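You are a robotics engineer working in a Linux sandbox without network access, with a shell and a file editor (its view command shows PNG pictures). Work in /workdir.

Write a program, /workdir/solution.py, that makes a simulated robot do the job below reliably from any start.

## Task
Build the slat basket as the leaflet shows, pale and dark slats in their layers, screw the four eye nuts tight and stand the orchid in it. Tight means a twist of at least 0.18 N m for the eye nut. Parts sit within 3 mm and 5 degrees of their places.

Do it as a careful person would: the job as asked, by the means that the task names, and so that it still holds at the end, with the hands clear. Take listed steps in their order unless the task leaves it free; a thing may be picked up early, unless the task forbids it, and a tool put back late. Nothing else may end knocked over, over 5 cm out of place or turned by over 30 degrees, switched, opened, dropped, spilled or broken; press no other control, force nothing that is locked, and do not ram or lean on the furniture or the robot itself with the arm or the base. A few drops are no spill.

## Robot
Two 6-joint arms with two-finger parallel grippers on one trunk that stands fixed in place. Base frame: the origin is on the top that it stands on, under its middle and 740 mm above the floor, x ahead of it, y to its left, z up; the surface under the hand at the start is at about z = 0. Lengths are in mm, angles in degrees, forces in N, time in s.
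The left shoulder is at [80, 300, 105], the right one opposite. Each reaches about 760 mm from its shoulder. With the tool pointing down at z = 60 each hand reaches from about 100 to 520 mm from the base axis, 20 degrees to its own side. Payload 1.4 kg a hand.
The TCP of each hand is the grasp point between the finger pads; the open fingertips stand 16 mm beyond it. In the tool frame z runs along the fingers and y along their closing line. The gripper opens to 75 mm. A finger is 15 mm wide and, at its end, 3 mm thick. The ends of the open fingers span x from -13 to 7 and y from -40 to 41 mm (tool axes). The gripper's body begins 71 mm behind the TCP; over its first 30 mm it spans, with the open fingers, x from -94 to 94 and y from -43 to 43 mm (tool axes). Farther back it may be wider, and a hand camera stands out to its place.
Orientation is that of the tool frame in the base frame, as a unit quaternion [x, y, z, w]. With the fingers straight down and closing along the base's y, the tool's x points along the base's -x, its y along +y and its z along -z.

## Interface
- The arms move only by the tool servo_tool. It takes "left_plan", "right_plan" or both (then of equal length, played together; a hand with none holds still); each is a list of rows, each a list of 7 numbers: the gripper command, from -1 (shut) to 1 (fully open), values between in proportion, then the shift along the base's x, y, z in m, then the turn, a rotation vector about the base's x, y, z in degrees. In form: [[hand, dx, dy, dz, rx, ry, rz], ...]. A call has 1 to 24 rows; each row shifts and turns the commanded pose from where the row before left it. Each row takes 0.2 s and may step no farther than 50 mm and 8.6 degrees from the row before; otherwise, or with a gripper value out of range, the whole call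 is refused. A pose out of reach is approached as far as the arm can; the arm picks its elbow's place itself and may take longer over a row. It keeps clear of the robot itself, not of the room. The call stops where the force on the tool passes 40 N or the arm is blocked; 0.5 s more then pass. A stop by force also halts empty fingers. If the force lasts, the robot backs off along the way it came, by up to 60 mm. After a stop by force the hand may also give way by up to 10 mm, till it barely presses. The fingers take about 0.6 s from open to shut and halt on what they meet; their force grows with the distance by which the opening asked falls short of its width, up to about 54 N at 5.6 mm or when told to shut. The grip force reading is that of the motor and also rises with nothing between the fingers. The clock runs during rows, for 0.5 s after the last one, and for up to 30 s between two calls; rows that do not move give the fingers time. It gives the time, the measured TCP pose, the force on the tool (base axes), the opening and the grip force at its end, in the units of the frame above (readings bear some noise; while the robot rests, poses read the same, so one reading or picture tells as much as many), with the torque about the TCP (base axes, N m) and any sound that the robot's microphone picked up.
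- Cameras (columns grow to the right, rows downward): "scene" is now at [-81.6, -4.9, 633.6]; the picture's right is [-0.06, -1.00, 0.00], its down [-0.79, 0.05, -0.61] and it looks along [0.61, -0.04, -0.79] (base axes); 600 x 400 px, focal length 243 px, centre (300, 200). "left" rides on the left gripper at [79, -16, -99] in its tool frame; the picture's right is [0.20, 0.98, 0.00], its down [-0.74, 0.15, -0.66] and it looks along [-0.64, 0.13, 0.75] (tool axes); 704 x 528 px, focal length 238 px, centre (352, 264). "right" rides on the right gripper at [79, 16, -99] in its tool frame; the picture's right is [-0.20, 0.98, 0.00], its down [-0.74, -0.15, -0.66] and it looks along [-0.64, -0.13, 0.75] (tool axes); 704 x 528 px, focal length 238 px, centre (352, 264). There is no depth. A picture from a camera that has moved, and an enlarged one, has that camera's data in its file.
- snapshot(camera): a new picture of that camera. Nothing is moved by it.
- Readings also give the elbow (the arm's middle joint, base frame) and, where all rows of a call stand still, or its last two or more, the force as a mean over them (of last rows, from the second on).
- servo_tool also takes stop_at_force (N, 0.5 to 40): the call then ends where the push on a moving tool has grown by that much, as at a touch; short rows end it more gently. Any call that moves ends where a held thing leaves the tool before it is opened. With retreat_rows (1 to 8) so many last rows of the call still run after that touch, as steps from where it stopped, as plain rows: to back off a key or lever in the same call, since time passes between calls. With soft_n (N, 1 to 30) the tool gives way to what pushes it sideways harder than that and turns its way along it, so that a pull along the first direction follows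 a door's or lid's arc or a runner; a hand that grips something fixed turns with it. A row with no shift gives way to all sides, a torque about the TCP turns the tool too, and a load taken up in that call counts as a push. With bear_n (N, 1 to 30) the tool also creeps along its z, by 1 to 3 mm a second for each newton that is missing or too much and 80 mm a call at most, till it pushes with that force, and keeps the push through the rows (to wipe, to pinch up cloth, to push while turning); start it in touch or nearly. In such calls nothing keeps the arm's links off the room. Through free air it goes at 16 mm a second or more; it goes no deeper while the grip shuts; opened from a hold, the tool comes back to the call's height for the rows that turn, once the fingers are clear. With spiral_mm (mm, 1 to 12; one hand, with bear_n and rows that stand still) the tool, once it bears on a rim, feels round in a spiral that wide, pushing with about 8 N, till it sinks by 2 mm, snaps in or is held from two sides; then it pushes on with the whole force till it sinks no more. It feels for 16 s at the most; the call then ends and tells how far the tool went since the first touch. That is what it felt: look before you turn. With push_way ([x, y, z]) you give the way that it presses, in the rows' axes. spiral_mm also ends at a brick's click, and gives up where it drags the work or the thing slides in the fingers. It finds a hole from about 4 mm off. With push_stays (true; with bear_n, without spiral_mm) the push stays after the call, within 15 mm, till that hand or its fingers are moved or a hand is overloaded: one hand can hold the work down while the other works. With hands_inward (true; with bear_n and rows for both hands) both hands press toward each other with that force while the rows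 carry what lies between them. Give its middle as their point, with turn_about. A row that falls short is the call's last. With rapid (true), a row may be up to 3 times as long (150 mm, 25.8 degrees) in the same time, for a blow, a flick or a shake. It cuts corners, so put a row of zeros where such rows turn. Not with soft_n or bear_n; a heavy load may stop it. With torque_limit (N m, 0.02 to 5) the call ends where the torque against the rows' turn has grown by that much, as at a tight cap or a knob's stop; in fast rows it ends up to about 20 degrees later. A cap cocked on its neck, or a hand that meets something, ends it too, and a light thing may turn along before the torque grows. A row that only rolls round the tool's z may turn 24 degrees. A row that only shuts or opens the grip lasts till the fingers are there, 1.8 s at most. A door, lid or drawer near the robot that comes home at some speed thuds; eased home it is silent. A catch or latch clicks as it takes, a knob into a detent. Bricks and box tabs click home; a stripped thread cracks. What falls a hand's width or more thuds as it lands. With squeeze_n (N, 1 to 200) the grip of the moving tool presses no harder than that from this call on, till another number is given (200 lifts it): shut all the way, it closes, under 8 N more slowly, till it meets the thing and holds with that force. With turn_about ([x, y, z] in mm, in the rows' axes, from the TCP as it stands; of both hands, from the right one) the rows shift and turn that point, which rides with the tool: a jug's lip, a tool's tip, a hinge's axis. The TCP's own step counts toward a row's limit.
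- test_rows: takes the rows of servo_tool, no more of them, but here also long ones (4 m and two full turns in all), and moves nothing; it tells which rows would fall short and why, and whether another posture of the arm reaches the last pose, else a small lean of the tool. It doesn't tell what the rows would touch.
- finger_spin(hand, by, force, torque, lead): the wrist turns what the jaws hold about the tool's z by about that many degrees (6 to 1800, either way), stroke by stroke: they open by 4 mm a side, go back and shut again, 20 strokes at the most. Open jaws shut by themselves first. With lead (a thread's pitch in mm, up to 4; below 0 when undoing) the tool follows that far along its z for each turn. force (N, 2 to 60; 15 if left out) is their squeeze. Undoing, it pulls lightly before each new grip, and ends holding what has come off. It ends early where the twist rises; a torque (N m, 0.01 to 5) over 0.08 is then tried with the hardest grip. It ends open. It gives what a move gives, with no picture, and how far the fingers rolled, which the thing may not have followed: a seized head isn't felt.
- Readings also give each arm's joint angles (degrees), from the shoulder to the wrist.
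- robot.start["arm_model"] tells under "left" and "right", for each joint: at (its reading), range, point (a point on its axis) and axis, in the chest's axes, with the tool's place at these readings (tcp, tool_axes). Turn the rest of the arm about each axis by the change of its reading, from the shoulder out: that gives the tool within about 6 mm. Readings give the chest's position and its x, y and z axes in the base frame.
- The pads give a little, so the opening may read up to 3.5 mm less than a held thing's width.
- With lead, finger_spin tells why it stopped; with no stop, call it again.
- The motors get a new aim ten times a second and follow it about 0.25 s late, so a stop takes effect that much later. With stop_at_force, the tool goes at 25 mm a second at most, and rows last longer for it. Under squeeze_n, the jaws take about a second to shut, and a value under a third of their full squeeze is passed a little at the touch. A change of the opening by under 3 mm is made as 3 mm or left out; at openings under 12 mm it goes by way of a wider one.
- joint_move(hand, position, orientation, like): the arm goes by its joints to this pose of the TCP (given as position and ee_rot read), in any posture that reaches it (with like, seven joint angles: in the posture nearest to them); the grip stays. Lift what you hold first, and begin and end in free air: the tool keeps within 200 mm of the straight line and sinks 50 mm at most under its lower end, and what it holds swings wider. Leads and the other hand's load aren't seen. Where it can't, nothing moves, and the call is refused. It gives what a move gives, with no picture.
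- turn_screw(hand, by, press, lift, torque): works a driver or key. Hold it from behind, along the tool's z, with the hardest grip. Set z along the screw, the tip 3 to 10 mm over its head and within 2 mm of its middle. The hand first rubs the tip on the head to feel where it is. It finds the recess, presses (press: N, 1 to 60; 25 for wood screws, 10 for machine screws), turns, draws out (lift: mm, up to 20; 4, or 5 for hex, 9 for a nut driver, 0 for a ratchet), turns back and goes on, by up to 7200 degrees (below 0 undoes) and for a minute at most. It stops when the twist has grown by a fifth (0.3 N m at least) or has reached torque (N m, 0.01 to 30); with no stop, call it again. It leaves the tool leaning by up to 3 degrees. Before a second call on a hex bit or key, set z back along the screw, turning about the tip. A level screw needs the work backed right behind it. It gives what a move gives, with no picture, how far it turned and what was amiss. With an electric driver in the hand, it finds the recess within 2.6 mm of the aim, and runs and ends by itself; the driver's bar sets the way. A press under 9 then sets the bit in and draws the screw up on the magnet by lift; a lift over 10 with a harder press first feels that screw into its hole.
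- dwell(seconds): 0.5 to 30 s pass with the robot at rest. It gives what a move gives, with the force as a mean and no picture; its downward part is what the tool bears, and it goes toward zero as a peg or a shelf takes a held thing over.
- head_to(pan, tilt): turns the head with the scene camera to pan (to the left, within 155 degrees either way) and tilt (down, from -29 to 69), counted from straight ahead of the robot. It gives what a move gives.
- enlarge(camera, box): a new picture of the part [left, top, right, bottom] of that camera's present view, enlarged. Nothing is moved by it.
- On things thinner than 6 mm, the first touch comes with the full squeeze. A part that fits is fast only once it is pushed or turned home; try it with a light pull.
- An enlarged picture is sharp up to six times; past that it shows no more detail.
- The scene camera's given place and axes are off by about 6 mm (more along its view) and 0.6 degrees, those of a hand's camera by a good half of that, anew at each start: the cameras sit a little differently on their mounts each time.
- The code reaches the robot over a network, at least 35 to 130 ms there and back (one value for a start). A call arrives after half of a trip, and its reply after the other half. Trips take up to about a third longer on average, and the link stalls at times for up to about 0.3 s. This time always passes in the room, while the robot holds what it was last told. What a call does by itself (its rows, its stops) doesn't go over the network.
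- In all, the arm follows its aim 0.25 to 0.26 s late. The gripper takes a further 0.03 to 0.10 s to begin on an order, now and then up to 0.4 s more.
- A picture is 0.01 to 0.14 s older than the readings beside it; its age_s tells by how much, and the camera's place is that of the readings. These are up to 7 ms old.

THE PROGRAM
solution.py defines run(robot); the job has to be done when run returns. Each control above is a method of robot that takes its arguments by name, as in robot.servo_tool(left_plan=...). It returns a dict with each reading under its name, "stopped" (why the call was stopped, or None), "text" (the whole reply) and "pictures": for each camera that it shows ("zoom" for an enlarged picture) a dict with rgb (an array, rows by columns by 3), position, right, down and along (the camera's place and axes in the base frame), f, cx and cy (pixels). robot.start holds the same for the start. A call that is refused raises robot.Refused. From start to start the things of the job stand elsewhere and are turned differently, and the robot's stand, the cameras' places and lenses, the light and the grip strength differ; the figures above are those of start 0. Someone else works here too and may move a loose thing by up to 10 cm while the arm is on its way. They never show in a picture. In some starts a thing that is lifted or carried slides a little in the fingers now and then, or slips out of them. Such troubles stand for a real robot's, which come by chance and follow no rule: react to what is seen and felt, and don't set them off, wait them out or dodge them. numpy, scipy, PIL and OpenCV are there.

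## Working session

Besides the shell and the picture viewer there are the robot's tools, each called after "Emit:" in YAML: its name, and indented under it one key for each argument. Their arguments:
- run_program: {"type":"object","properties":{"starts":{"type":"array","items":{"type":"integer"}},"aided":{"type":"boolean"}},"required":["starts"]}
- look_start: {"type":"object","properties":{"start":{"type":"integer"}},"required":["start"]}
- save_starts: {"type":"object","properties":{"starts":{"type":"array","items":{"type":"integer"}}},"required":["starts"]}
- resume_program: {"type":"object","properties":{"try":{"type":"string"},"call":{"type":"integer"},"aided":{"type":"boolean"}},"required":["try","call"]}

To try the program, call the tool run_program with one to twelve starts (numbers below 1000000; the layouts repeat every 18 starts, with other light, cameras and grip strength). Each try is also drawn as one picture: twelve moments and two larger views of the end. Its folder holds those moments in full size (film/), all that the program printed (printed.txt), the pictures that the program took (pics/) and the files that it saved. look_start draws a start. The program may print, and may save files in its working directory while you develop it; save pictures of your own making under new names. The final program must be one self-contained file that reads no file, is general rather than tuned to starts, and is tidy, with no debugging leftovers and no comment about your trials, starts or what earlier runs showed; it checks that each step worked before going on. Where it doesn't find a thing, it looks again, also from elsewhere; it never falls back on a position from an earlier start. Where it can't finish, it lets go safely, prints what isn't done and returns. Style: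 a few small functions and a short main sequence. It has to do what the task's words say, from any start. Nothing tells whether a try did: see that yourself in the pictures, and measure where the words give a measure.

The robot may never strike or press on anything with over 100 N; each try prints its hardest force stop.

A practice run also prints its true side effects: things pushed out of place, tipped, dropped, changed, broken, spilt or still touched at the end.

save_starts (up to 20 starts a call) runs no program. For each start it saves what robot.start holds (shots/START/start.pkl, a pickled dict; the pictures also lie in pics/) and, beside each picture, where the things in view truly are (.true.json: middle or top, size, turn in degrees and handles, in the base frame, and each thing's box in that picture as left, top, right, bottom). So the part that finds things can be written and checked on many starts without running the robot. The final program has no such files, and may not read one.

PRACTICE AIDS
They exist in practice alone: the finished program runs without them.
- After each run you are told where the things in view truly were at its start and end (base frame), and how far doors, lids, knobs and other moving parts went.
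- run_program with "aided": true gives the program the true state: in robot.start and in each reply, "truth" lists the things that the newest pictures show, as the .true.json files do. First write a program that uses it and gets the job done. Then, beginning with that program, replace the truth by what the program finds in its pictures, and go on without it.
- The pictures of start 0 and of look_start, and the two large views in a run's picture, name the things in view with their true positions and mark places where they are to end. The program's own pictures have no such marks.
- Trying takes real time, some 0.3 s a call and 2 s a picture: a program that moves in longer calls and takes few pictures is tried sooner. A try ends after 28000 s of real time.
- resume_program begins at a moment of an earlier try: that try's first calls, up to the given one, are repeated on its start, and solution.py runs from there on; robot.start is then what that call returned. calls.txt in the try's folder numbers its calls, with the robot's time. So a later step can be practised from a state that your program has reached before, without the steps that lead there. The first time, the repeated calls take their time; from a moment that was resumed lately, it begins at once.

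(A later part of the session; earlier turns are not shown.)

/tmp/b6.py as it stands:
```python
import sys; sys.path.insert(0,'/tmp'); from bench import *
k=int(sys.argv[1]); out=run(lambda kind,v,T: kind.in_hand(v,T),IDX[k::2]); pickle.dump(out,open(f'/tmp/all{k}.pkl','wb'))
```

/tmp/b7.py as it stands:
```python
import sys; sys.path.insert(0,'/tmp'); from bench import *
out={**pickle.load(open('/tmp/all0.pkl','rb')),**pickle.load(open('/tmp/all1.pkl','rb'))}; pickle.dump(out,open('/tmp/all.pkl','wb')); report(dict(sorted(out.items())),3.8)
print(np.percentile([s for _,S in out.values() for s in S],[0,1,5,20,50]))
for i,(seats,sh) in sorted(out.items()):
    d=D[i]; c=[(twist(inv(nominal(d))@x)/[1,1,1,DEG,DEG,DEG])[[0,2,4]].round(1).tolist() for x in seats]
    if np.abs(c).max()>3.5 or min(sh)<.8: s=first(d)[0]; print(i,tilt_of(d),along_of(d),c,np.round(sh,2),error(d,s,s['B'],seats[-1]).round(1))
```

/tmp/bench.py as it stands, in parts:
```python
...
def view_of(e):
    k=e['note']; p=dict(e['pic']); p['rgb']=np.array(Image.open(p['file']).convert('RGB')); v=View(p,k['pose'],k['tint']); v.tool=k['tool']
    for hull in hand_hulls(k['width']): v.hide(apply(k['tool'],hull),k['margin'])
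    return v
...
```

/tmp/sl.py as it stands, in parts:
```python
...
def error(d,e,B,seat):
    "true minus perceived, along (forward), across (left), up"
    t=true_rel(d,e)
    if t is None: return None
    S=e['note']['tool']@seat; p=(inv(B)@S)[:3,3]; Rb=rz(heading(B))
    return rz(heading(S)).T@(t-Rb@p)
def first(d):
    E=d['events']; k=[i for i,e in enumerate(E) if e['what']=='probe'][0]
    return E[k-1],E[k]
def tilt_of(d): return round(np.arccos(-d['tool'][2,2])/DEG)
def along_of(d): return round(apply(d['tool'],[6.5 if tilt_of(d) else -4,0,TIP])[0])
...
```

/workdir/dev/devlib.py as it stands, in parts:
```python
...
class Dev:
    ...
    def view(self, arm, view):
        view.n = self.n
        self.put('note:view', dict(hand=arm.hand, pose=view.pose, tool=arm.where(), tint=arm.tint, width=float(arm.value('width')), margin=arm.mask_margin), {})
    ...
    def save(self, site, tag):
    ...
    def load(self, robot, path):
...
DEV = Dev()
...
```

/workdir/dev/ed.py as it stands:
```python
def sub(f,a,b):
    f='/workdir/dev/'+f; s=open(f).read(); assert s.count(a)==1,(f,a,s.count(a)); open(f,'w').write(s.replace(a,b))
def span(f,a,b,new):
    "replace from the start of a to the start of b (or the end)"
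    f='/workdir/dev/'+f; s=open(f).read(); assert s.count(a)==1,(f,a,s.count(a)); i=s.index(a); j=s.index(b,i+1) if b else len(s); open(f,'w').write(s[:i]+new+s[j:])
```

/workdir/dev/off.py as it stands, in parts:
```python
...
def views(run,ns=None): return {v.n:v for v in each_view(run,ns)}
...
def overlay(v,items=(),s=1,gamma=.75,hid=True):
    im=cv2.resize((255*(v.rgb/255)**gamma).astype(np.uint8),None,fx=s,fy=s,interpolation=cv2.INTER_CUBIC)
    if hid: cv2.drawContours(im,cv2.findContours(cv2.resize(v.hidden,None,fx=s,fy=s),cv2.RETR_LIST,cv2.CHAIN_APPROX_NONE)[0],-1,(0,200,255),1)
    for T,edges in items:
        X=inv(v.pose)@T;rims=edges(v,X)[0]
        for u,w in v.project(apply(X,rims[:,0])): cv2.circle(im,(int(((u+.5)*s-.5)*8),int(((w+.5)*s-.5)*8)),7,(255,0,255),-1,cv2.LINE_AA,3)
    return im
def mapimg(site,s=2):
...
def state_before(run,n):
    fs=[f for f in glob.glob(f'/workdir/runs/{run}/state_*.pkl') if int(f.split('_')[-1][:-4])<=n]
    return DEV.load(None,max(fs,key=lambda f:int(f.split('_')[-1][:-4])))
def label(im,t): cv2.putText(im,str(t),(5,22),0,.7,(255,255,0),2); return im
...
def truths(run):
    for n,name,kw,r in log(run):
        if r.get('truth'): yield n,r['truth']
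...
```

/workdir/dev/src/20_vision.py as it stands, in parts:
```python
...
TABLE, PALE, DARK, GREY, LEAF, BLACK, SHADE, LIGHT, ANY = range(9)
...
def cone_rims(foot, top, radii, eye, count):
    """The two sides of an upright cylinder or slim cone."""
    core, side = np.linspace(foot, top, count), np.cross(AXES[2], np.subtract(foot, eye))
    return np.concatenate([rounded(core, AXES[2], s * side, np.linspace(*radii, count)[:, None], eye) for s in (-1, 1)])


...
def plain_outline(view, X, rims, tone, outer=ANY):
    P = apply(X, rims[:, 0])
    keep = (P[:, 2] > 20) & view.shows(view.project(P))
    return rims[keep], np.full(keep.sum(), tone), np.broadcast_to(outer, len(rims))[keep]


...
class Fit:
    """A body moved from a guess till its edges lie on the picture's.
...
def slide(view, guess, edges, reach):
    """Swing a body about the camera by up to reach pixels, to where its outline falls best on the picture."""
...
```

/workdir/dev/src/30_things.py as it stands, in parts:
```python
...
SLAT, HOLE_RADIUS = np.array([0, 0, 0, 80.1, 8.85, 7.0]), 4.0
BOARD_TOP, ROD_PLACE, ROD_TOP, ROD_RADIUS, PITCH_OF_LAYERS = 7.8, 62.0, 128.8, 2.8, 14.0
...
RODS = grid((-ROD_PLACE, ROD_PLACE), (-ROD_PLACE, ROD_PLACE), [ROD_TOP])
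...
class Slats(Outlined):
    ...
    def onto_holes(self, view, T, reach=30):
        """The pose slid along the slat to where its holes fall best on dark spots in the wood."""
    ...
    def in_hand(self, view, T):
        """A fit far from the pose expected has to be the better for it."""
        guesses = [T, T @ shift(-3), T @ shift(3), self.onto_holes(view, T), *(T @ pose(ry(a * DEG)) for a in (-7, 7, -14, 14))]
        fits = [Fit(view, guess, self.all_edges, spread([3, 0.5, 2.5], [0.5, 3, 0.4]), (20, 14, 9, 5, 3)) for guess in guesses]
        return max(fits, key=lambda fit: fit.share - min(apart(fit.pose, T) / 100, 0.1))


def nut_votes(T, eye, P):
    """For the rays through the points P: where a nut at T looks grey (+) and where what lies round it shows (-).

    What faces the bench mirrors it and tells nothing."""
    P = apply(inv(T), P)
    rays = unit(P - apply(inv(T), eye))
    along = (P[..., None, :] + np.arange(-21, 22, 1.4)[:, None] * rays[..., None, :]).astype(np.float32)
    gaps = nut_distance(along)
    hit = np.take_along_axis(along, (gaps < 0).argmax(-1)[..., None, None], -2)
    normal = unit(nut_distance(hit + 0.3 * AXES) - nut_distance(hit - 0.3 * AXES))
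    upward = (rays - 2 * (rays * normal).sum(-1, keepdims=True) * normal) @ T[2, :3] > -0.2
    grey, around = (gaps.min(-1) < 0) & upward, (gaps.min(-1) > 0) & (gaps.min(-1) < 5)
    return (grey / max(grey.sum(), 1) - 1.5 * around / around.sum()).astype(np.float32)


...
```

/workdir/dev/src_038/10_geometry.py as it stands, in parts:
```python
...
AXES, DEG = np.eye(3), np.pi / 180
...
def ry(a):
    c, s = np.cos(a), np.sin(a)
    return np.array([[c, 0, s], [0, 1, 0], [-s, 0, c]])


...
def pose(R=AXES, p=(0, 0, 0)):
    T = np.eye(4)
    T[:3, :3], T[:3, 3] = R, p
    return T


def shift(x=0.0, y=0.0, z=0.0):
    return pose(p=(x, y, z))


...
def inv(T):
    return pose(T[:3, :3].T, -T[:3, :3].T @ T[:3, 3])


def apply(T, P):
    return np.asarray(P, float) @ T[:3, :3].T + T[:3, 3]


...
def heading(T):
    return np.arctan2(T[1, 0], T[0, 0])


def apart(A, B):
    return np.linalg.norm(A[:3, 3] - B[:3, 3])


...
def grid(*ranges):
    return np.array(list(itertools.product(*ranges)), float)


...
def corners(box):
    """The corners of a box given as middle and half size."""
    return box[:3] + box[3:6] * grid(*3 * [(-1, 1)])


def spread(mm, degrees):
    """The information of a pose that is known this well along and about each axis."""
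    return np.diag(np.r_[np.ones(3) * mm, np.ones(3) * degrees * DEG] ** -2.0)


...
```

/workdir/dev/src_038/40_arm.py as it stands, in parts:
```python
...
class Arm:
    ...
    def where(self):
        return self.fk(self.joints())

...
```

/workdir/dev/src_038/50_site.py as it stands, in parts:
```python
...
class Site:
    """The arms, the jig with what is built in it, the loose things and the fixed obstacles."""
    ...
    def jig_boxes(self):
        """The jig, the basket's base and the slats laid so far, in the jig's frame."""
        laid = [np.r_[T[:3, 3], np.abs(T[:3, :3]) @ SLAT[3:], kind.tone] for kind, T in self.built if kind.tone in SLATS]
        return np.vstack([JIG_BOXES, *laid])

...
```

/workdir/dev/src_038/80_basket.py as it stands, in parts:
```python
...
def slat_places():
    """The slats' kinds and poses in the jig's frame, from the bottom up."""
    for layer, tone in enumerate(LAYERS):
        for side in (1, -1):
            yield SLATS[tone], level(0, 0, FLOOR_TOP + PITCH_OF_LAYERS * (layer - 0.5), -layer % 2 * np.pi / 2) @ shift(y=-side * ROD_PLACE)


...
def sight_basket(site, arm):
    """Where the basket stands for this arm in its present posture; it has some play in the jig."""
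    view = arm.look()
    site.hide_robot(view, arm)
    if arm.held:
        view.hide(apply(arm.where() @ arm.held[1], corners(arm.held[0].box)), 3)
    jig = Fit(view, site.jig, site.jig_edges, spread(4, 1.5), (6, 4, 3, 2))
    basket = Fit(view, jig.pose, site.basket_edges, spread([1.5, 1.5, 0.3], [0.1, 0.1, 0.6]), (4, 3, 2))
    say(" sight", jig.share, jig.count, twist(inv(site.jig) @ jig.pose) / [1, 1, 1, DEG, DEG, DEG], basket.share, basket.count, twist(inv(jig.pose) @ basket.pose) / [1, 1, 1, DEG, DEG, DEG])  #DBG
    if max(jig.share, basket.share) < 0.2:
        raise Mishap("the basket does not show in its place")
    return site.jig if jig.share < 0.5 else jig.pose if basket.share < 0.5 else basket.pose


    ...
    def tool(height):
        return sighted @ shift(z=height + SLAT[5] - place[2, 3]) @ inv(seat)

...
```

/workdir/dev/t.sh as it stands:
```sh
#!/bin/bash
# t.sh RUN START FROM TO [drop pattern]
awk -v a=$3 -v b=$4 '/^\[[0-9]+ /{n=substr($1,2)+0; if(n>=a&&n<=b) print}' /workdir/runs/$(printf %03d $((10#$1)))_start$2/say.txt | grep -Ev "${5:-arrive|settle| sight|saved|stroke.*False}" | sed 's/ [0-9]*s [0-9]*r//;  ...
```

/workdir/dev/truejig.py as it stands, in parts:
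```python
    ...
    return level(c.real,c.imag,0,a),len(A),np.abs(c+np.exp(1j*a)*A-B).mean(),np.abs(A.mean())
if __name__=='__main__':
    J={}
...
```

View /tmp/o.png

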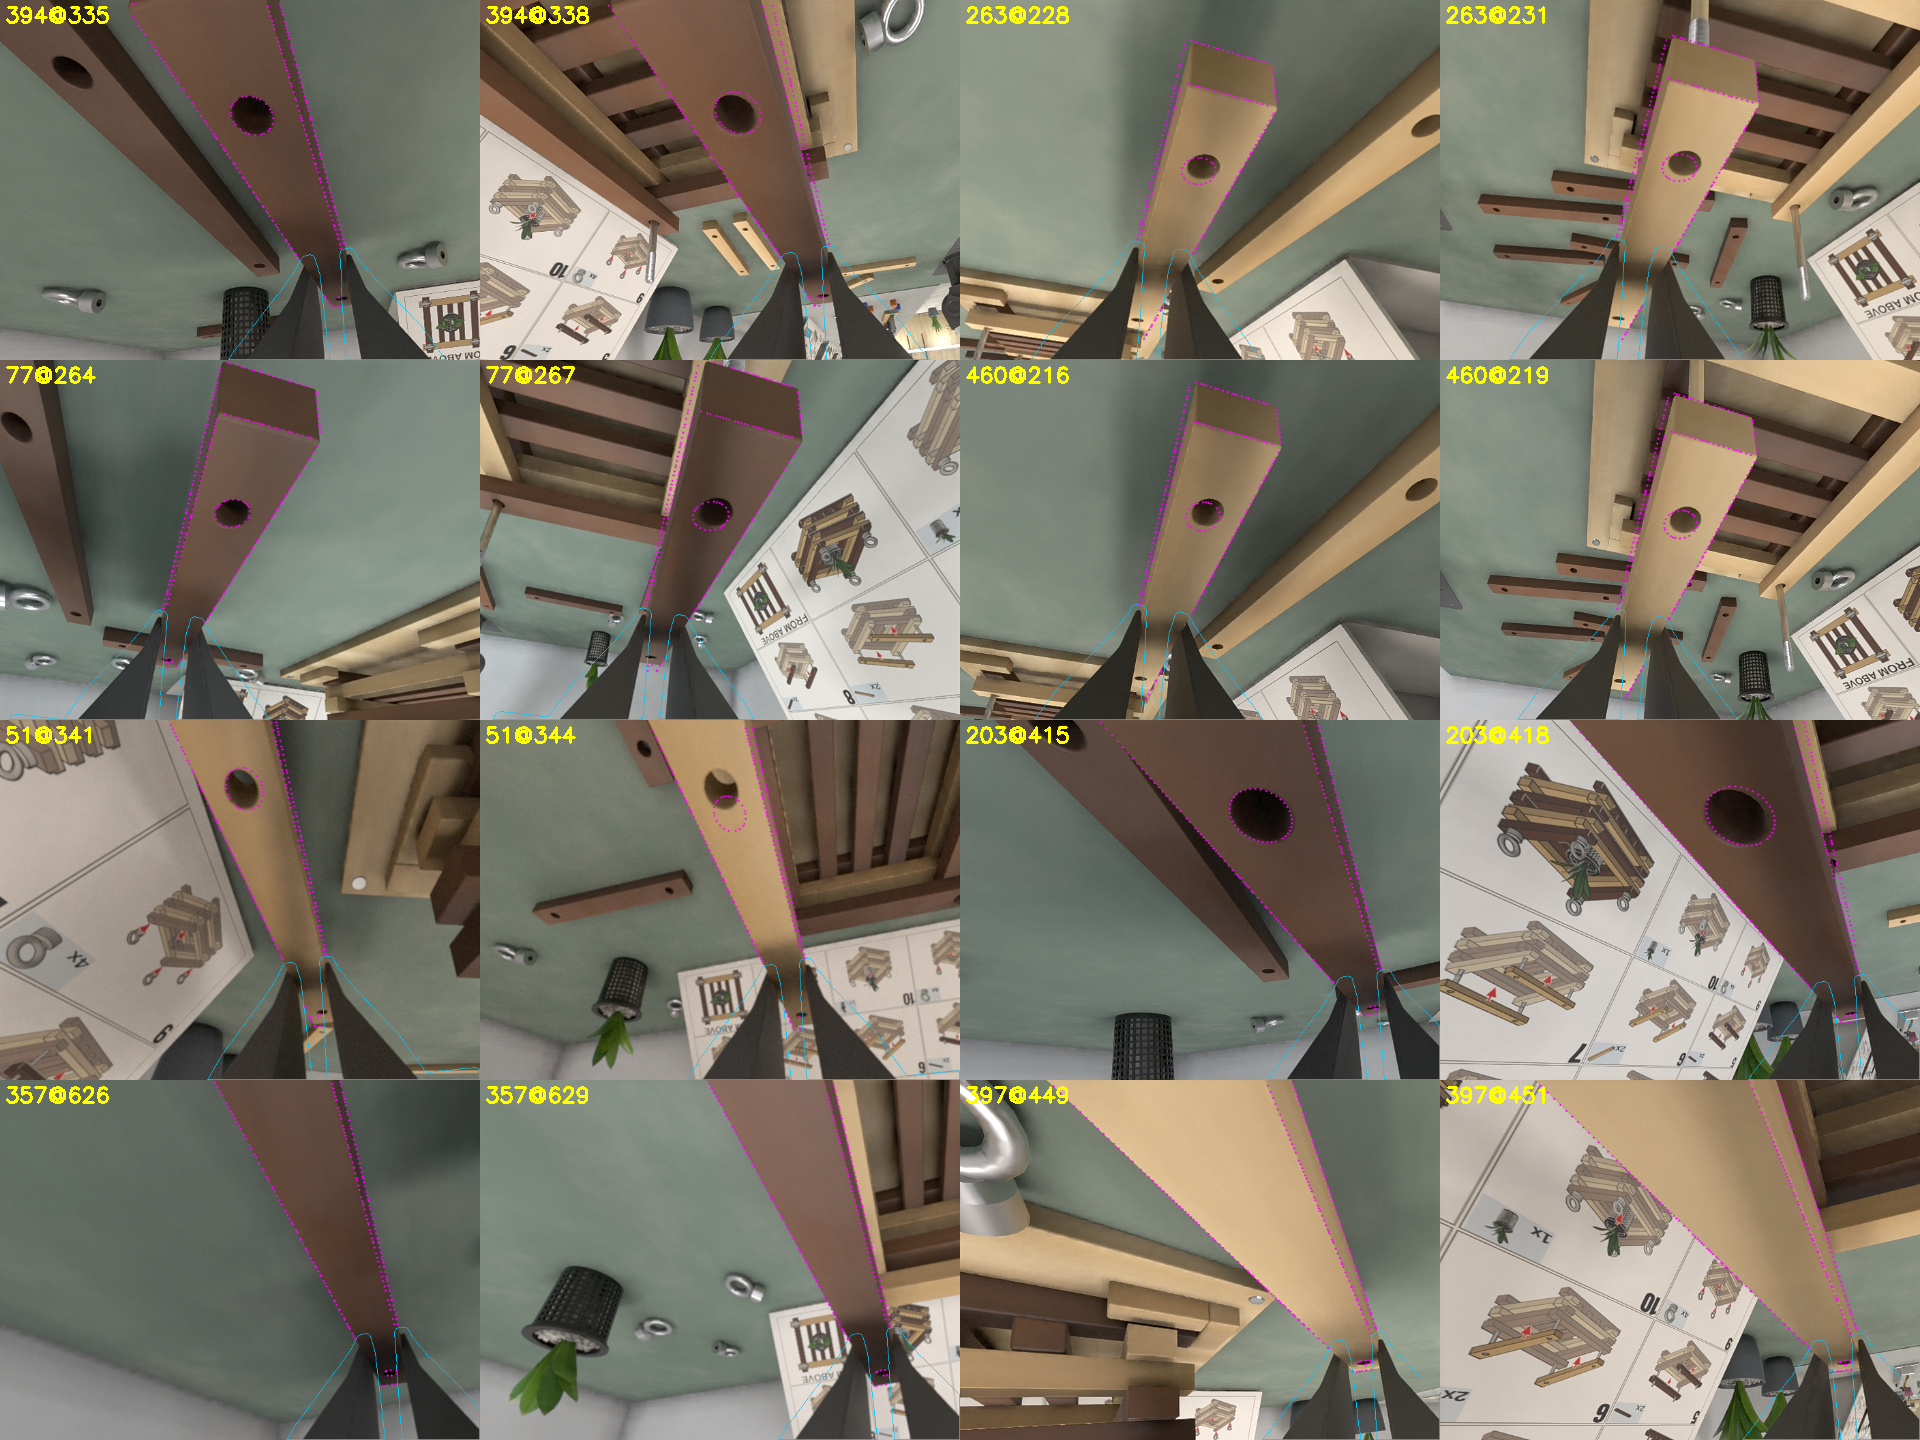

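```bash
cd /workdir/dev; cat > /tmp/e.py <<'E'
from ed import *
span('src/30_things.py','''        guesses = [T, T @ shift(-3)''','''

def nut_votes''','''        near = [(T @ shift(x, 0, z), (8, 6, 4, 3)) for x, z in grid((0, -2.5, 2.5), (0, -1.5, 1.5))]
        far = [(self.onto_holes(view, T @ pose(ry(a * DEG))), (20, 14, 9, 5, 3)) for a in (0, -7, 7, -14, 14)]
        fits = [Fit(view, X, self.all_edges, spread([0.7, 0.5, 2.5], [0.5, 3, 0.4]), reaches) for X, reaches in near + far]
        return max(fits, key=lambda fit: fit.share - min(apart(fit.pose, T) / 100, 0.1))
''')
E
PYTHONPATH=. python3 /tmp/e.py || exit
export OMP_NUM_THREADS=1; time (python3 /tmp/b6.py 0 & python3 /tmp/b6.py 1; wait); python3 /tmp/b7.py
```

```text
97 6_start62 12 r 20 20 e [-4.5 -0.6  2.5] nom [-4.6 -0.4  2.8] sight 0.74 [0.99 0.99] [[-0.0, 0.2, -0.1], [0.0, 0.2, -0.1]]
193 7_start56 8 r 20 0 e [-3.3  4.3  0.3] nom [-3.5  4.7  0.7] sight 0.58 [0.99 0.99] [[0.2, -0.8, -0.2], [0.2, -0.9, -0.0]]
194 7_start56 9 l 40 20 e [-3.9  6.4  0.6] nom [-2.2  6.4  1.2] sight 0.44 [0.99 0.91] [[1.1, 0.9, -0.7], [1.2, 0.7, -0.7]]
195 7_start56 10 r 40 58 e [8.5 5.6 0.2] nom [10.2  5.9 -2. ] sight 0.34 [0.99 0.97] [[1.1, -1.1, -0.5], [2.0, -1.2, -0.5]]
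234 7_start59 8 r 20 0 e [ 0.9 -5.3  2.9] nom [ 1.3 -5.2  3.2] sight 0.78 [1. 1.] [[0.1, 0.9, -0.2], [0.1, 0.8, -0.2]]
235 7_start59 9 l 32 0 e [ 0.9 -3.8  9.8] nom [ 1.7 -4.1 10.6] sight 0.64 [0.99 0.97] [[1.3, 1.7, -0.8], [1.3, 1.6, -0.8]]
357 8_start101 12 r 26 40 e [-4.4  1.6  1.4] nom [-6.7  1.3  3.7] sight 0.63 [0.96 0.97] [[-2.5, 2.8, 0.1], [-2.3, 2.7, 0.1]]
358 8_start101 13 r 26 20 e [-3.5  2.1  1. ] nom [-3.7  2.1  1.5] sight 0.67 [0.99 0.98] [[0.2, -0.1, -0.1], [0.1, -0.3, 0.1]]
397 8_start74 10 r 40 58 e [-0.1  5.4  3.7] nom [0.6 5.5 2.1] sight 0.51 [1.   0.99] [[-0.5, -1.2, -0.5], [0.0, -1.5, -0.3]]
425 8_start76 10 r 40 20 e [ 4.2 -1.4 -2.6] nom [ 0.9 -1.  -5.6] sight 0.78 [0.54 0.68] [[-1.5, 1.3, -0.1], [-2.3, 0.2, 1.2]]
all 388 new [-0.59  0.09  1.15] [1.18 1.34 1.16] old [-0.17  0.17  1.16] [1.99 1.39 1.66] nom [-0.07  0.12  1.83] [1.45 1.35 1.49] chg [0.25 0.28 0.22]
20 202 new [-0.64  0.05  1.29] [0.85 1.2  0.96] old [-0.58  0.19  1.31] [1.56 1.28 1.78] nom [-0.27  0.15  2.08] [1.12 1.2  1.22] chg [0.12 0.25 0.17]
26 64 new [-1.   -0.18  1.51] [1.2  1.13 1.06] old [-0.55 -0.2   1.58] [1.79 1.25 1.24] nom [-0.66 -0.28  2.46] [1.61 1.24 1.22] chg [0.28 0.4  0.24]
32 54 new [-0.39  0.1   0.61] [1.11 1.52 1.54] old [0.23 0.16 0.72] [2.53 1.43 1.67] nom [0.3  0.02 1.2 ] [1.28 1.47 1.79] chg [0.16 0.23 0.18]
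40 66 new [-0.16  0.48  0.8 ] [1.76 1.65 1.19] old [1.1  0.51 0.65] [2.23 1.66 1.46] nom [0.82 0.52 0.89] [1.78 1.63 1.63] chg [0.47 0.26 0.29]
[0.54 0.85 0.91 0.96 0.98]
248 40 -20 [[4.9, -0.2, -0.6], [3.1, -0.5, 0.4]] [0.94 0.86] [-0.1 -0.5  1.3]
250 40 -20 [[4.2, 3.0, -0.8], [2.9, 2.9, -0.1]] [0.97 0.85] [ 0.4 -0.7  1.3]
425 40 20 [[-2.5, -1.9, -0.1], [-3.3, -3.1, 1.2]] [0.54 0.68] [ 4.2 -1.4 -2.6]
446 26 0 [[1.3, 3.6, -1.6], [0.8, 4.5, -1.6]] [0.91 0.93] [-0.3 -1.3 -1.2]
483 20 0 [[-0.8, 3.5, 0.2], [-1.1, 5.2, -0.7]] [1.   0.92] [-0.  -2.  -2.3]
real	3m2.972s
user	4m41.600s
sys	0m1.453s
```

```bash
cd /workdir/dev; cat > /tmp/e.py <<'E'
from ed import *
sub('src/30_things.py','''grid((0, -2.5, 2.5), (0, -1.5, 1.5))]''','''[*grid((0, -2.5, 2.5), (0, -1.5, 1.5)), (0, -4), (0, 4)]]''')
E
PYTHONPATH=. python3 /tmp/e.py || exit
cat > /tmp/c1.py <<'E'
import sys; sys.path.insert(0,'/tmp'); from bench import *
seats=pickle.load(open('/tmp/all.pkl','rb'))
class S_: pass
def site_of(d):
    s=Site.__new__(Site); s.calibration=S_(); s.calibration.jig=d['jig']; s.built=list(slat_places())[:d['nb']]; return s
def prep(i):
    d=D[i]; s,p=first(d); v=view_of(s); hide(v,apply(v.tool@seats[i][0][-1],corners(SLAT)),3); return site_of(d),v
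def hide(v,P,m): v.hide(P,m)
def rods(site,n=20,tip=True):
    def ed(view,X):
        eye=inv(X)[:3,3]; boxes=site.jig_boxes(); top=(boxes[:,2]+boxes[:,5]).max()
        r=np.concatenate([cone_rims([x,y,max(top+3,z-40)],[x,y,z-2],(ROD_RADIUS,)*2,eye,n) for x,y,z in RODS])
        return plain_outline(view,X,r,ANY)
    return ed
def two(view,site,prior=spread(4,1.5),reaches=(6,4,3,2),guess=None):
    jig=Fit(view,site.jig if guess is None else guess,site.jig_edges,prior,reaches)
    b=Fit(view,jig.pose,site.basket_edges,spread([1.5,1.5,.3],[.1,.1,.6]),(4,3,2))
    return (site.jig if jig.share<.5 else jig.pose if b.share<.5 else b.pose),jig.share
def variants(site,v):
    out={}
    out['cal']=site.jig,1
    out['base']=two(v,site)
    out['tilt.5']=two(v,site,spread(4,.5))
    out['tilt.15']=two(v,site,spread(3,.15))
    out['wide']=two(v,site,spread(4,.5),(14,10,6,4,3,2))
    for name,B in (('rods',out['base'][0]),('rodsT',out['tilt.15'][0])):
        up=shift(z=ROD_TOP)
        f=Fit(v,B,rods(site),spread([1,1,.05],[.01,.01,.2]),(4,3,2)); out[name]=f.pose,f.share
    return out
def go(variants,k,name):
    R={}
    for i in IDX[k::2]:
        site,v=prep(i); d=D[i]; s=first(d)[0]
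        R[i]={n:(error(d,s,B,seats[i][0][-1]),sh) for n,(B,sh) in variants(site,v).items()}
    pickle.dump(R,open(f'/tmp/{name}{k}.pkl','wb'))
def summary(name):
    R={**pickle.load(open(f'/tmp/{name}0.pkl','rb')),**pickle.load(open(f'/tmp/{name}1.pkl','rb'))}
    R={i:r for i,r in R.items() if i not in (193,194,195,234,235,425) and D[i]['run']!='037_start56'}
    for n in next(iter(R.values())):
        e=np.array([r[n][0] for r in R.values()]); a=np.linalg.norm(e[:,:2]-e[:,:2].mean(0),axis=1)
        print(n,e.mean(0),e.std(0),'>2.2: %d >3: %d >4: %d'%((a>2.2).sum(),(a>3).sum(),(a>4).sum()),np.percentile([r[n][1] for r in R.values()],[1,10,50]),[i for i,x in zip(R,a) if x>3.4])
    return R
if __name__=='__main__':
    go(variants,int(sys.argv[1]),'v') if sys.argv[1:] else summary('v')
E
export OMP_NUM_THREADS=1; time (python3 /tmp/c1.py 0 & python3 /tmp/c1.py 1; wait); python3 /tmp/c1.py
```

```text
cal [-0.65  0.28  0.6 ] [1.55 1.9  0.68] >2.2: 183 >3: 82 >4: 19 [1. 1. 1.] [7, 11, 20, 46, 67, 95, 123, 281, 305, 320, 328, 333, 369, 383, 390, 398, 407, 446, 454, 463, 474, 495, 10, 40, 68, 88, 96, 116, 124, 137, 152, 177, 181, 229, 267, 284, 288, 295, 308, 362, 384, 393, 397, 399, 421, 440, 449, 453, 460, 477, 488]
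base [-0.61  0.05  1.11] [1.09 1.17 1.07] >2.2: 55 >3: 11 >4: 3 [0.46 0.65 0.78] [97, 358, 392, 53, 357, 364, 397]
tilt.5 [-0.57  0.03  1.09] [0.98 1.02 0.96] >2.2: 32 >3: 3 >4: 2 [0.45 0.65 0.78] [53, 397]
tilt.15 [-0.61  0.11  1.07] [0.89 0.92 0.86] >2.2: 25 >3: 5 >4: 2 [0.46 0.64 0.77] [53, 397]
wide [-0.55  0.02  1.1 ] [0.96 0.96 0.96] >2.2: 25 >3: 2 >4: 2 [0.45 0.65 0.78] [53, 397]
rods [-0.51  0.08  1.11] [1.14 1.28 1.07] >2.2: 67 >3: 25 >4: 3 [0.4  0.51 0.7 ] [54, 82, 97, 138, 335, 356, 358, 53, 68, 231, 275, 327, 357, 364, 397, 399, 468]
rodsT [-0.54  0.12  1.07] [0.98 1.14 0.86] >2.2: 48 >3: 12 >4: 6 [0.35 0.51 0.72] [54, 110, 53, 275, 397, 399, 468]
real	4m6.661s
user	5m27.063s
sys	0m1.490s
```

```bash
cd /workdir/dev; cat > /tmp/c2.py <<'E'
import sys; sys.path.insert(0,'/tmp'); from c1 import *
W=(14,10,6,4,3,2)
for i in (53,397,194,195,234,235,97,357,358,364):
    site,v=prep(i); d=D[i]; s=first(d)[0]; print(i,d['run'],d['nb'],tilt_of(d),along_of(d))
    for name,g,prior in [('tight',site.jig,spread(4,[.25,.25,.6])),('loose',site.jig,spread(4,1.5)),('slide',slide(v,site.jig,site.jig_edges,24),spread(4,[.25,.25,.6]))]+[(str(a),site.jig@shift(*a),spread(4,[.25,.25,.6])) for a in grid((-4,4),(-4,4))]:
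        f=Fit(v,g,site.jig_edges,prior,W); b=Fit(v,f.pose,site.basket_edges,spread([1.5,1.5,.3],[.1,.1,.6]),(4,3,2))
        print('   ',name,round(f.share,2),f.count,round(b.share,2),error(d,s,b.pose,seats[i][0][-1]).round(1),end=';')
    print()
E
python3 /tmp/c2.py
```

```text
53 036_start53 10 32 0
    tight 0.68 256 0.69 [-3.7 -2.6  3.1];    loose 0.69 266 0.64 [-4.9 -1.3  2. ];    slide 0.65 265 0.68 [-3.8 -1.8  3.6];    [-4. -4.] 0.68 256 0.68 [-3.7 -2.7  3.2];    [-4.  4.] 0.68 256 0.69 [-3.7 -2.6  3.1];    [ 4. -4.] 0.69 255 0.68 [-3.7 -2.7  3.2];    [4. 4.] 0.68 256 0.68 [-3.7 -2.7  3.2];
397 038_start74 10 40 58
    tight 0.57 201 0.62 [ 1.  -3.9  3.6];    loose 0.46 181 0.49 [8.7 6.8 5.7];    slide 0.55 200 0.62 [ 0.7 -1.7  4.3];    [-4. -4.] 0.5 199 0.56 [0.8 5.2 3.7];    [-4.  4.] 0.58 201 0.62 [ 1.2 -3.8  3.5];    [ 4. -4.] 0.55 201 0.62 [ 0.9 -4.1  3.7];    [4. 4.] 0.55 201 0.63 [ 1.  -4.   3.6];
194 037_start56 9 40 20
    tight 0.46 217 0.43 [-3.1  5.9  0.4];    loose 0.43 216 0.41 [-3.3  5.4  0.6];    slide 0.46 217 0.43 [-3.1  5.9  0.4];    [-4. -4.] 0.47 217 0.44 [-3.2  5.9  0.4];    [-4.  4.] 0.47 217 0.44 [-3.2  5.9  0.5];    [ 4. -4.] 0.45 217 0.44 [-3.1  5.8  0.4];    [4. 4.] 0.45 217 0.44 [-3.1  5.8  0.4];
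195 037_start56 10 40 58
    tight 0.35 203 0.4 [5.2 0.6 2.9];    loose 0.36 202 0.39 [5.1 3.1 3. ];    slide 0.36 204 0.4 [5.4 3.1 3.3];    [-4. -4.] 0.23 199 0.27 [2.8 9.4 4.4];    [-4.  4.] 0.3 214 0.33 [13.8  7.1 -2.4];    [ 4. -4.] 0.35 203 0.39 [5.1 0.5 3. ];    [4. 4.] 0.26 210 0.29 [10.3  4.5 -0.3];
234 037_start59 8 20 0
    tight 0.5 282 0.49 [0.6 1.7 6.4];    loose 0.78 242 0.79 [ 0.9 -5.3  2.9];    slide 0.63 240 0.63 [-3.  -1.3  5.3];    [-4. -4.] 0.52 281 0.53 [-1.6  1.4  7.3];    [-4.  4.] 0.51 281 0.5 [0.5 1.7 6.5];    [ 4. -4.] 0.5 282 0.49 [0.6 1.8 6.3];    [4. 4.] 0.5 282 0.49 [0.7 1.8 6.1];
235 037_start59 9 32 0
    tight 0.43 308 0.44 [-0.4  3.1  5.2];    loose 0.64 248 0.67 [ 0.9 -3.9  9.8];    slide 0.45 280 0.47 [-2.4  2.4  4.5];    [-4. -4.] 0.45 270 0.5 [1.4 2.8 4.3];    [-4.  4.] 0.48 294 0.48 [1.  2.6 4.4];    [ 4. -4.] 0.42 311 0.42 [-0.6  2.6  5.8];    [4. 4.] 0.48 307 0.47 [1.8 2.7 3.7];
97 036_start62 12 20 20
    tight 0.74 262 0.74 [ 0.2 -0.5  1. ];    loose 0.79 263 0.78 [ 0.3 -2.3  0.9];    slide 0.73 265 0.7 [-0.2 -0.3  0.5];    [-4. -4.] 0.75 262 0.74 [ 0.1 -0.6  1.3];    [-4.  4.] 0.74 262 0.74 [ 0.2 -0.5  1. ];    [ 4. -4.] 0.74 262 0.74 [ 0.2 -0.5  1. ];    [4. 4.] 0.74 262 0.72 [ 0.4 -0.1  0.6];
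357 038_start101 12 26 40
    tight 0.6 227 0.61 [-2.4  0.4 -0.1];    loose 0.63 229 0.62 [-4.4  1.6  1.4];    slide 0.62 227 0.61 [-3.1  0.7  0.4];    [-4. -4.] 0.61 227 0.61 [-2.6  0.4  0.1];    [-4.  4.] 0.6 227 0.61 [-2.4  0.4 -0. ];    [ 4. -4.] 0.61 227 0.61 [-2.3  0.5 -0.2];    [4. 4.] 0.6 227 0.61 [-2.2  0.5 -0.3];
358 038_start101 13 26 20
    tight 0.7 329 0.7 [0.1 0.2 0.8];    loose 0.69 329 0.71 [ 0.2 -0.2  1.1];    slide 0.71 329 0.67 [-0.1  1.   0.8];    [-4. -4.] 0.7 329 0.69 [0.1 0.2 0.8];    [-4.  4.] 0.7 329 0.69 [0.1 0.2 0.8];    [ 4. -4.] 0.71 329 0.7 [0.1 0.2 0.8];    [4. 4.] 0.71 329 0.69 [0.1 0.2 0.8];
364 038_start102 5 20 0
    tight 0.82 303 0.83 [-0.   1.1  1.7];    loose 0.78 300 0.79 [-0.1  3.3  1.7];    slide 0.8 302 0.79 [-0.9  1.4  1.6];    [-4. -4.] 0.81 303 0.82 [-0.2  1.1  1.9];    [-4.  4.] 0.83 303 0.82 [0.  1.2 1.8];    [ 4. -4.] 0.82 304 0.82 [-0.   1.1  1.7];    [4. 4.] 0.81 303 0.83 [-0.1  1.   1.8];
```

```bash
cd /workdir/dev; cat > /tmp/e.py <<'E'
from ed import *
sub('src/80_basket.py','''        view.hide(apply(arm.where() @ arm.held[1], corners(arm.held[0].box)), 3)
    jig = Fit(view, site.jig, site.jig_edges, spread(4, 1.5), (6, 4, 3, 2))
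''','''        view.hide(apply(arm.where() @ arm.held[1], arm.held[0].skin), 3)
    upright, leaning = (Fit(view, site.jig, site.jig_edges, spread(4, turns), (14, 10, 6, 4, 3, 2))
                        for turns in ([0.25, 0.25, 0.6], 1.5))
    jig = leaning if leaning.share > upright.share + 0.1 else upright
''')
E
PYTHONPATH=. python3 /tmp/e.py; W=190 ./t.sh 38 74 600 2000 'arrive|settle| sight|saved|stroke.*False| held| seen' | head -60; cat ../runs/038_start74/printed.txt | tail -20
```

```text
[603]  probe [0. 0.] 0.48 [-0.3  0.2  0.2] [ 0.19  1.    0.41  0.47  1.   -0.06]
[605]  down 5.0 [ 0.16  1.11 -0.62] [ 3.8 -2.4  0.8]
[607] DONE lay slat 11
[607] move pale slat left 1.44 [241.04 264.83] [225.12 -49.28   7.  ] [22.44 13.6 ] 13.9 17.2 False
[610]  confirm True 0.97 [ 4.21  1.08 -2.29] 6.79
[614]  pick left [-0.31  0.33  0.95] 16.9
[624] move pale slat left 1.46 [225.12 -49.28] [ 326.52 -149.26   98.8 ] [-2.97 13.51] 32.0 17.2 True
[627]  confirm True 0.91 [ 1.99 -0.67 -0.37] 6.63
[632]  pick left [ 0.24 -0.13  0.02] 16.7
[642]  probe [0. 0.] 0.22 [ 1.3 -2.8  0. ] [0.47 0.19 0.08 0.65 0.2  0.38]
[644]  down 0.0 [0.46 0.94 0.63] [ 1.6 -2.3  0.7]
[646] DONE lay slat 12
[646] move dark slat right 0.03 [ 355.19 -461.36] [ 389.02 -210.75  112.8 ] [ 0.64 13.76] 19.9 17.2 True
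[651]  confirm True 0.95 [ 1.54 -1.4  -1.12] 6.74
[655]  pick right [ 0.08 -0.13  1.53] 16.7
[665]  probe [0. 0.] -0.4 [0.8 0.2 0.1] [-0.23 -0.67 -0.19 -0.23 -0.91 -0.59]
[667]  down 0.0 [ 0.5  -0.39  0.5 ] [0.9 0.5 0.6]
[669] DONE lay slat 13
[669] TROUBLE no dark slat can be gripped
[670] TROUBLE no dark slat can be gripped
[729] move orchid right 0.47 [ 504.28 -507.16] [ 348.2 -353.9    0. ] [-4.31 74.56] 29.99 50.5 False
[733]  confirm True 0.97 [ 0.36 -0.66  0.29] 0.35
[733] move orchid right 0.79 [ 504.63 -507.82] [ 348.2 -353.9    0. ] [-4.37 74.56] 30.03 50.5 False
[736]  confirm True 0.97 [0.3  2.3  0.01] 0.36
[742]  pick right [ 1.16 -0.81  1.66] 50.5
[750] move dark slat right 6.71 [ 604.79 -540.18] [ 299.91 -473.42    7.  ] [-25.31  12.93] 41.91 17.2 False
[754] move dark slat right 9.21 [ 604.79 -540.18] [ 299.91 -473.42    7.  ] [-25.31  12.93] 41.91 17.2 False
[756] TROUBLE no dark slat can be gripped
[814] move dark slat right 13.65 [ 606.52 -539.66] [225.12 -49.28   7.  ] [-25.31  12.93] 41.9 17.2 False
[817] move dark slat right 15.65 [ 606.52 -539.66] [388.02 -86.76 112.8 ] [-25.31  12.93] 41.9 17.2 True
[819] TROUBLE no dark slat can be gripped
[875] TROUBLE no dark slat can be gripped
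[933] TROUBLE no dark slat can be gripped
Trouble: a slat would not go onto the rods
Trouble: no dark slat can be gripped
Trouble: no dark slat can be gripped
Trouble: no dark slat can be gripped
Trouble: no dark slat can be gripped
Trouble: no dark slat can be gripped
Trouble: no dark slat can be gripped
Gave up, as no dark slat can be gripped. Not done: lay slat 14; screw on eye nut 1; screw on eye nut 2; screw on eye nut 3; screw on eye nut 4; stand the orchid in the basket
```

View /workdir/runs/038_start74/film.png

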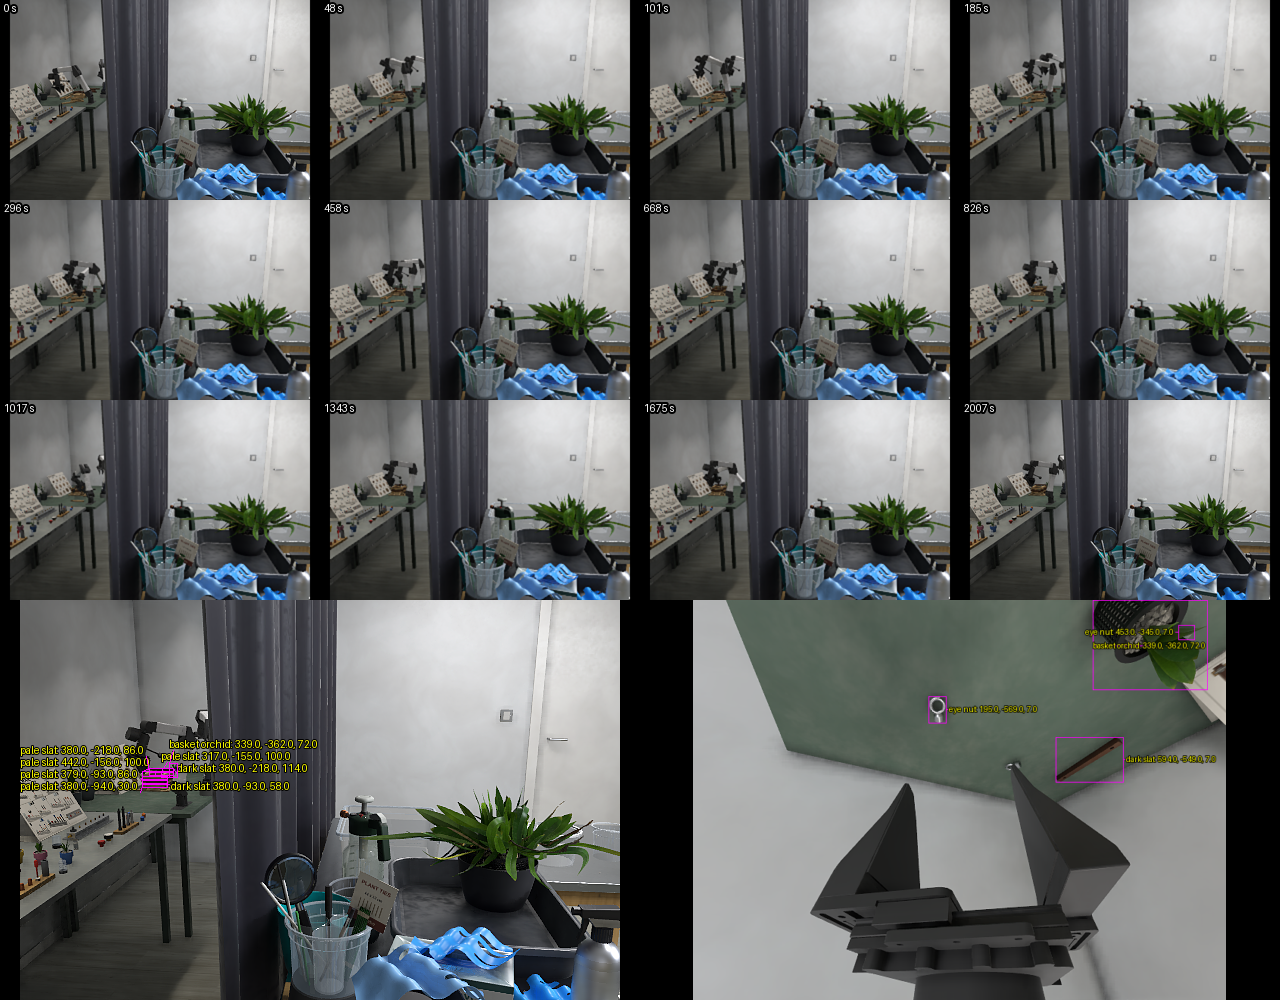

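```bash
cd /workdir/dev; W=220 ./t.sh 38 74 748 820 'arrive|settle| sight|saved' ; cat > /tmp/a.py <<'E'
import sys; sys.path.insert(0,'/workdir/dev'); from off import *
run='038_start74'
for n,tr in truths(run):
    L=[t for t in (tr['things'] if isinstance(tr,dict) else tr) if t['name']=='dark slat' and t['centre'][0]>480]
    if L: 
        s=str([(t['centre'],t['yaw']) for t in L])
        if s!=globals().get('last'): print(n,s); last=s
s=state_before(run,757); print([(DEV.name(t.kind),t.pose[:3,3].round(),round(heading(t.pose)/DEG),round(t.score,2),t.failures) for t in s.things]); print(s.arms[1].foot)
V=views(run,[752,753,754,755,756,816,817]); ims=[label(overlay(v),n) for n,v in V.items()][:3]
m=cv2.resize(mapimg(s),(704,380)); ims.append(np.pad(m,((0,148),(0,0),(0,0)))); ims+=[ims[0]*0]*(-len(ims)%2)
Image.fromarray(np.vstack([np.hstack(ims[k:k+2]) for k in range(0,len(ims),2)])).save('/tmp/o.png')
E
python3 /tmp/a.py | cut -c1-600 | tail -12
```

```text
[750] move dark slat right 6.71 [ 604.79 -540.18] [ 299.91 -473.42    7.  ] [-25.31  12.93] 41.91 17.2 False
[754]   seen [('dark slat', [621.0, -549.0], 0.77)]
[754] move dark slat right 9.21 [ 604.79 -540.18] [ 299.91 -473.42    7.  ] [-25.31  12.93] 41.91 17.2 False
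[756]   seen [('dark slat', [622.0, -549.0], 0.76)]
[756] TROUBLE no dark slat can be gripped
[814] move dark slat right 13.65 [ 606.52 -539.66] [225.12 -49.28   7.  ] [-25.31  12.93] 41.9 17.2 False
[817]   seen [('dark slat', [622.0, -548.0], 0.77)]
[817] move dark slat right 15.65 [ 606.52 -539.66] [388.02 -86.76 112.8 ] [-25.31  12.93] 41.9 17.2 True
[819]   seen [('dark slat', [623.0, -549.0], 0.76)]
[819] TROUBLE no dark slat can be gripped
0 [([594.0, -549.0, 7.0], 93.0)]
[('dark slat', array([ 622., -549.,    7.]), 93, np.float64(0.76), 0), ('eye nut', array([ 252., -134.,    5.]), 99, np.float32(0.74), np.int64(0)), ('eye nut', array([ 442., -637.,    5.]), 162, np.float32(0.74), 0), ('eye nut', array([ 471., -342.,    5.]), -136, np.float32(0.72), np.int64(0)), ('eye nut', array([ 206., -560.,    5.]), 30, np.float32(0.7), 0), ('orchid', array([ 348., -354.,    0.]), -10, 0.55, 0)]
[  42.91 -300.07  106.88]
```

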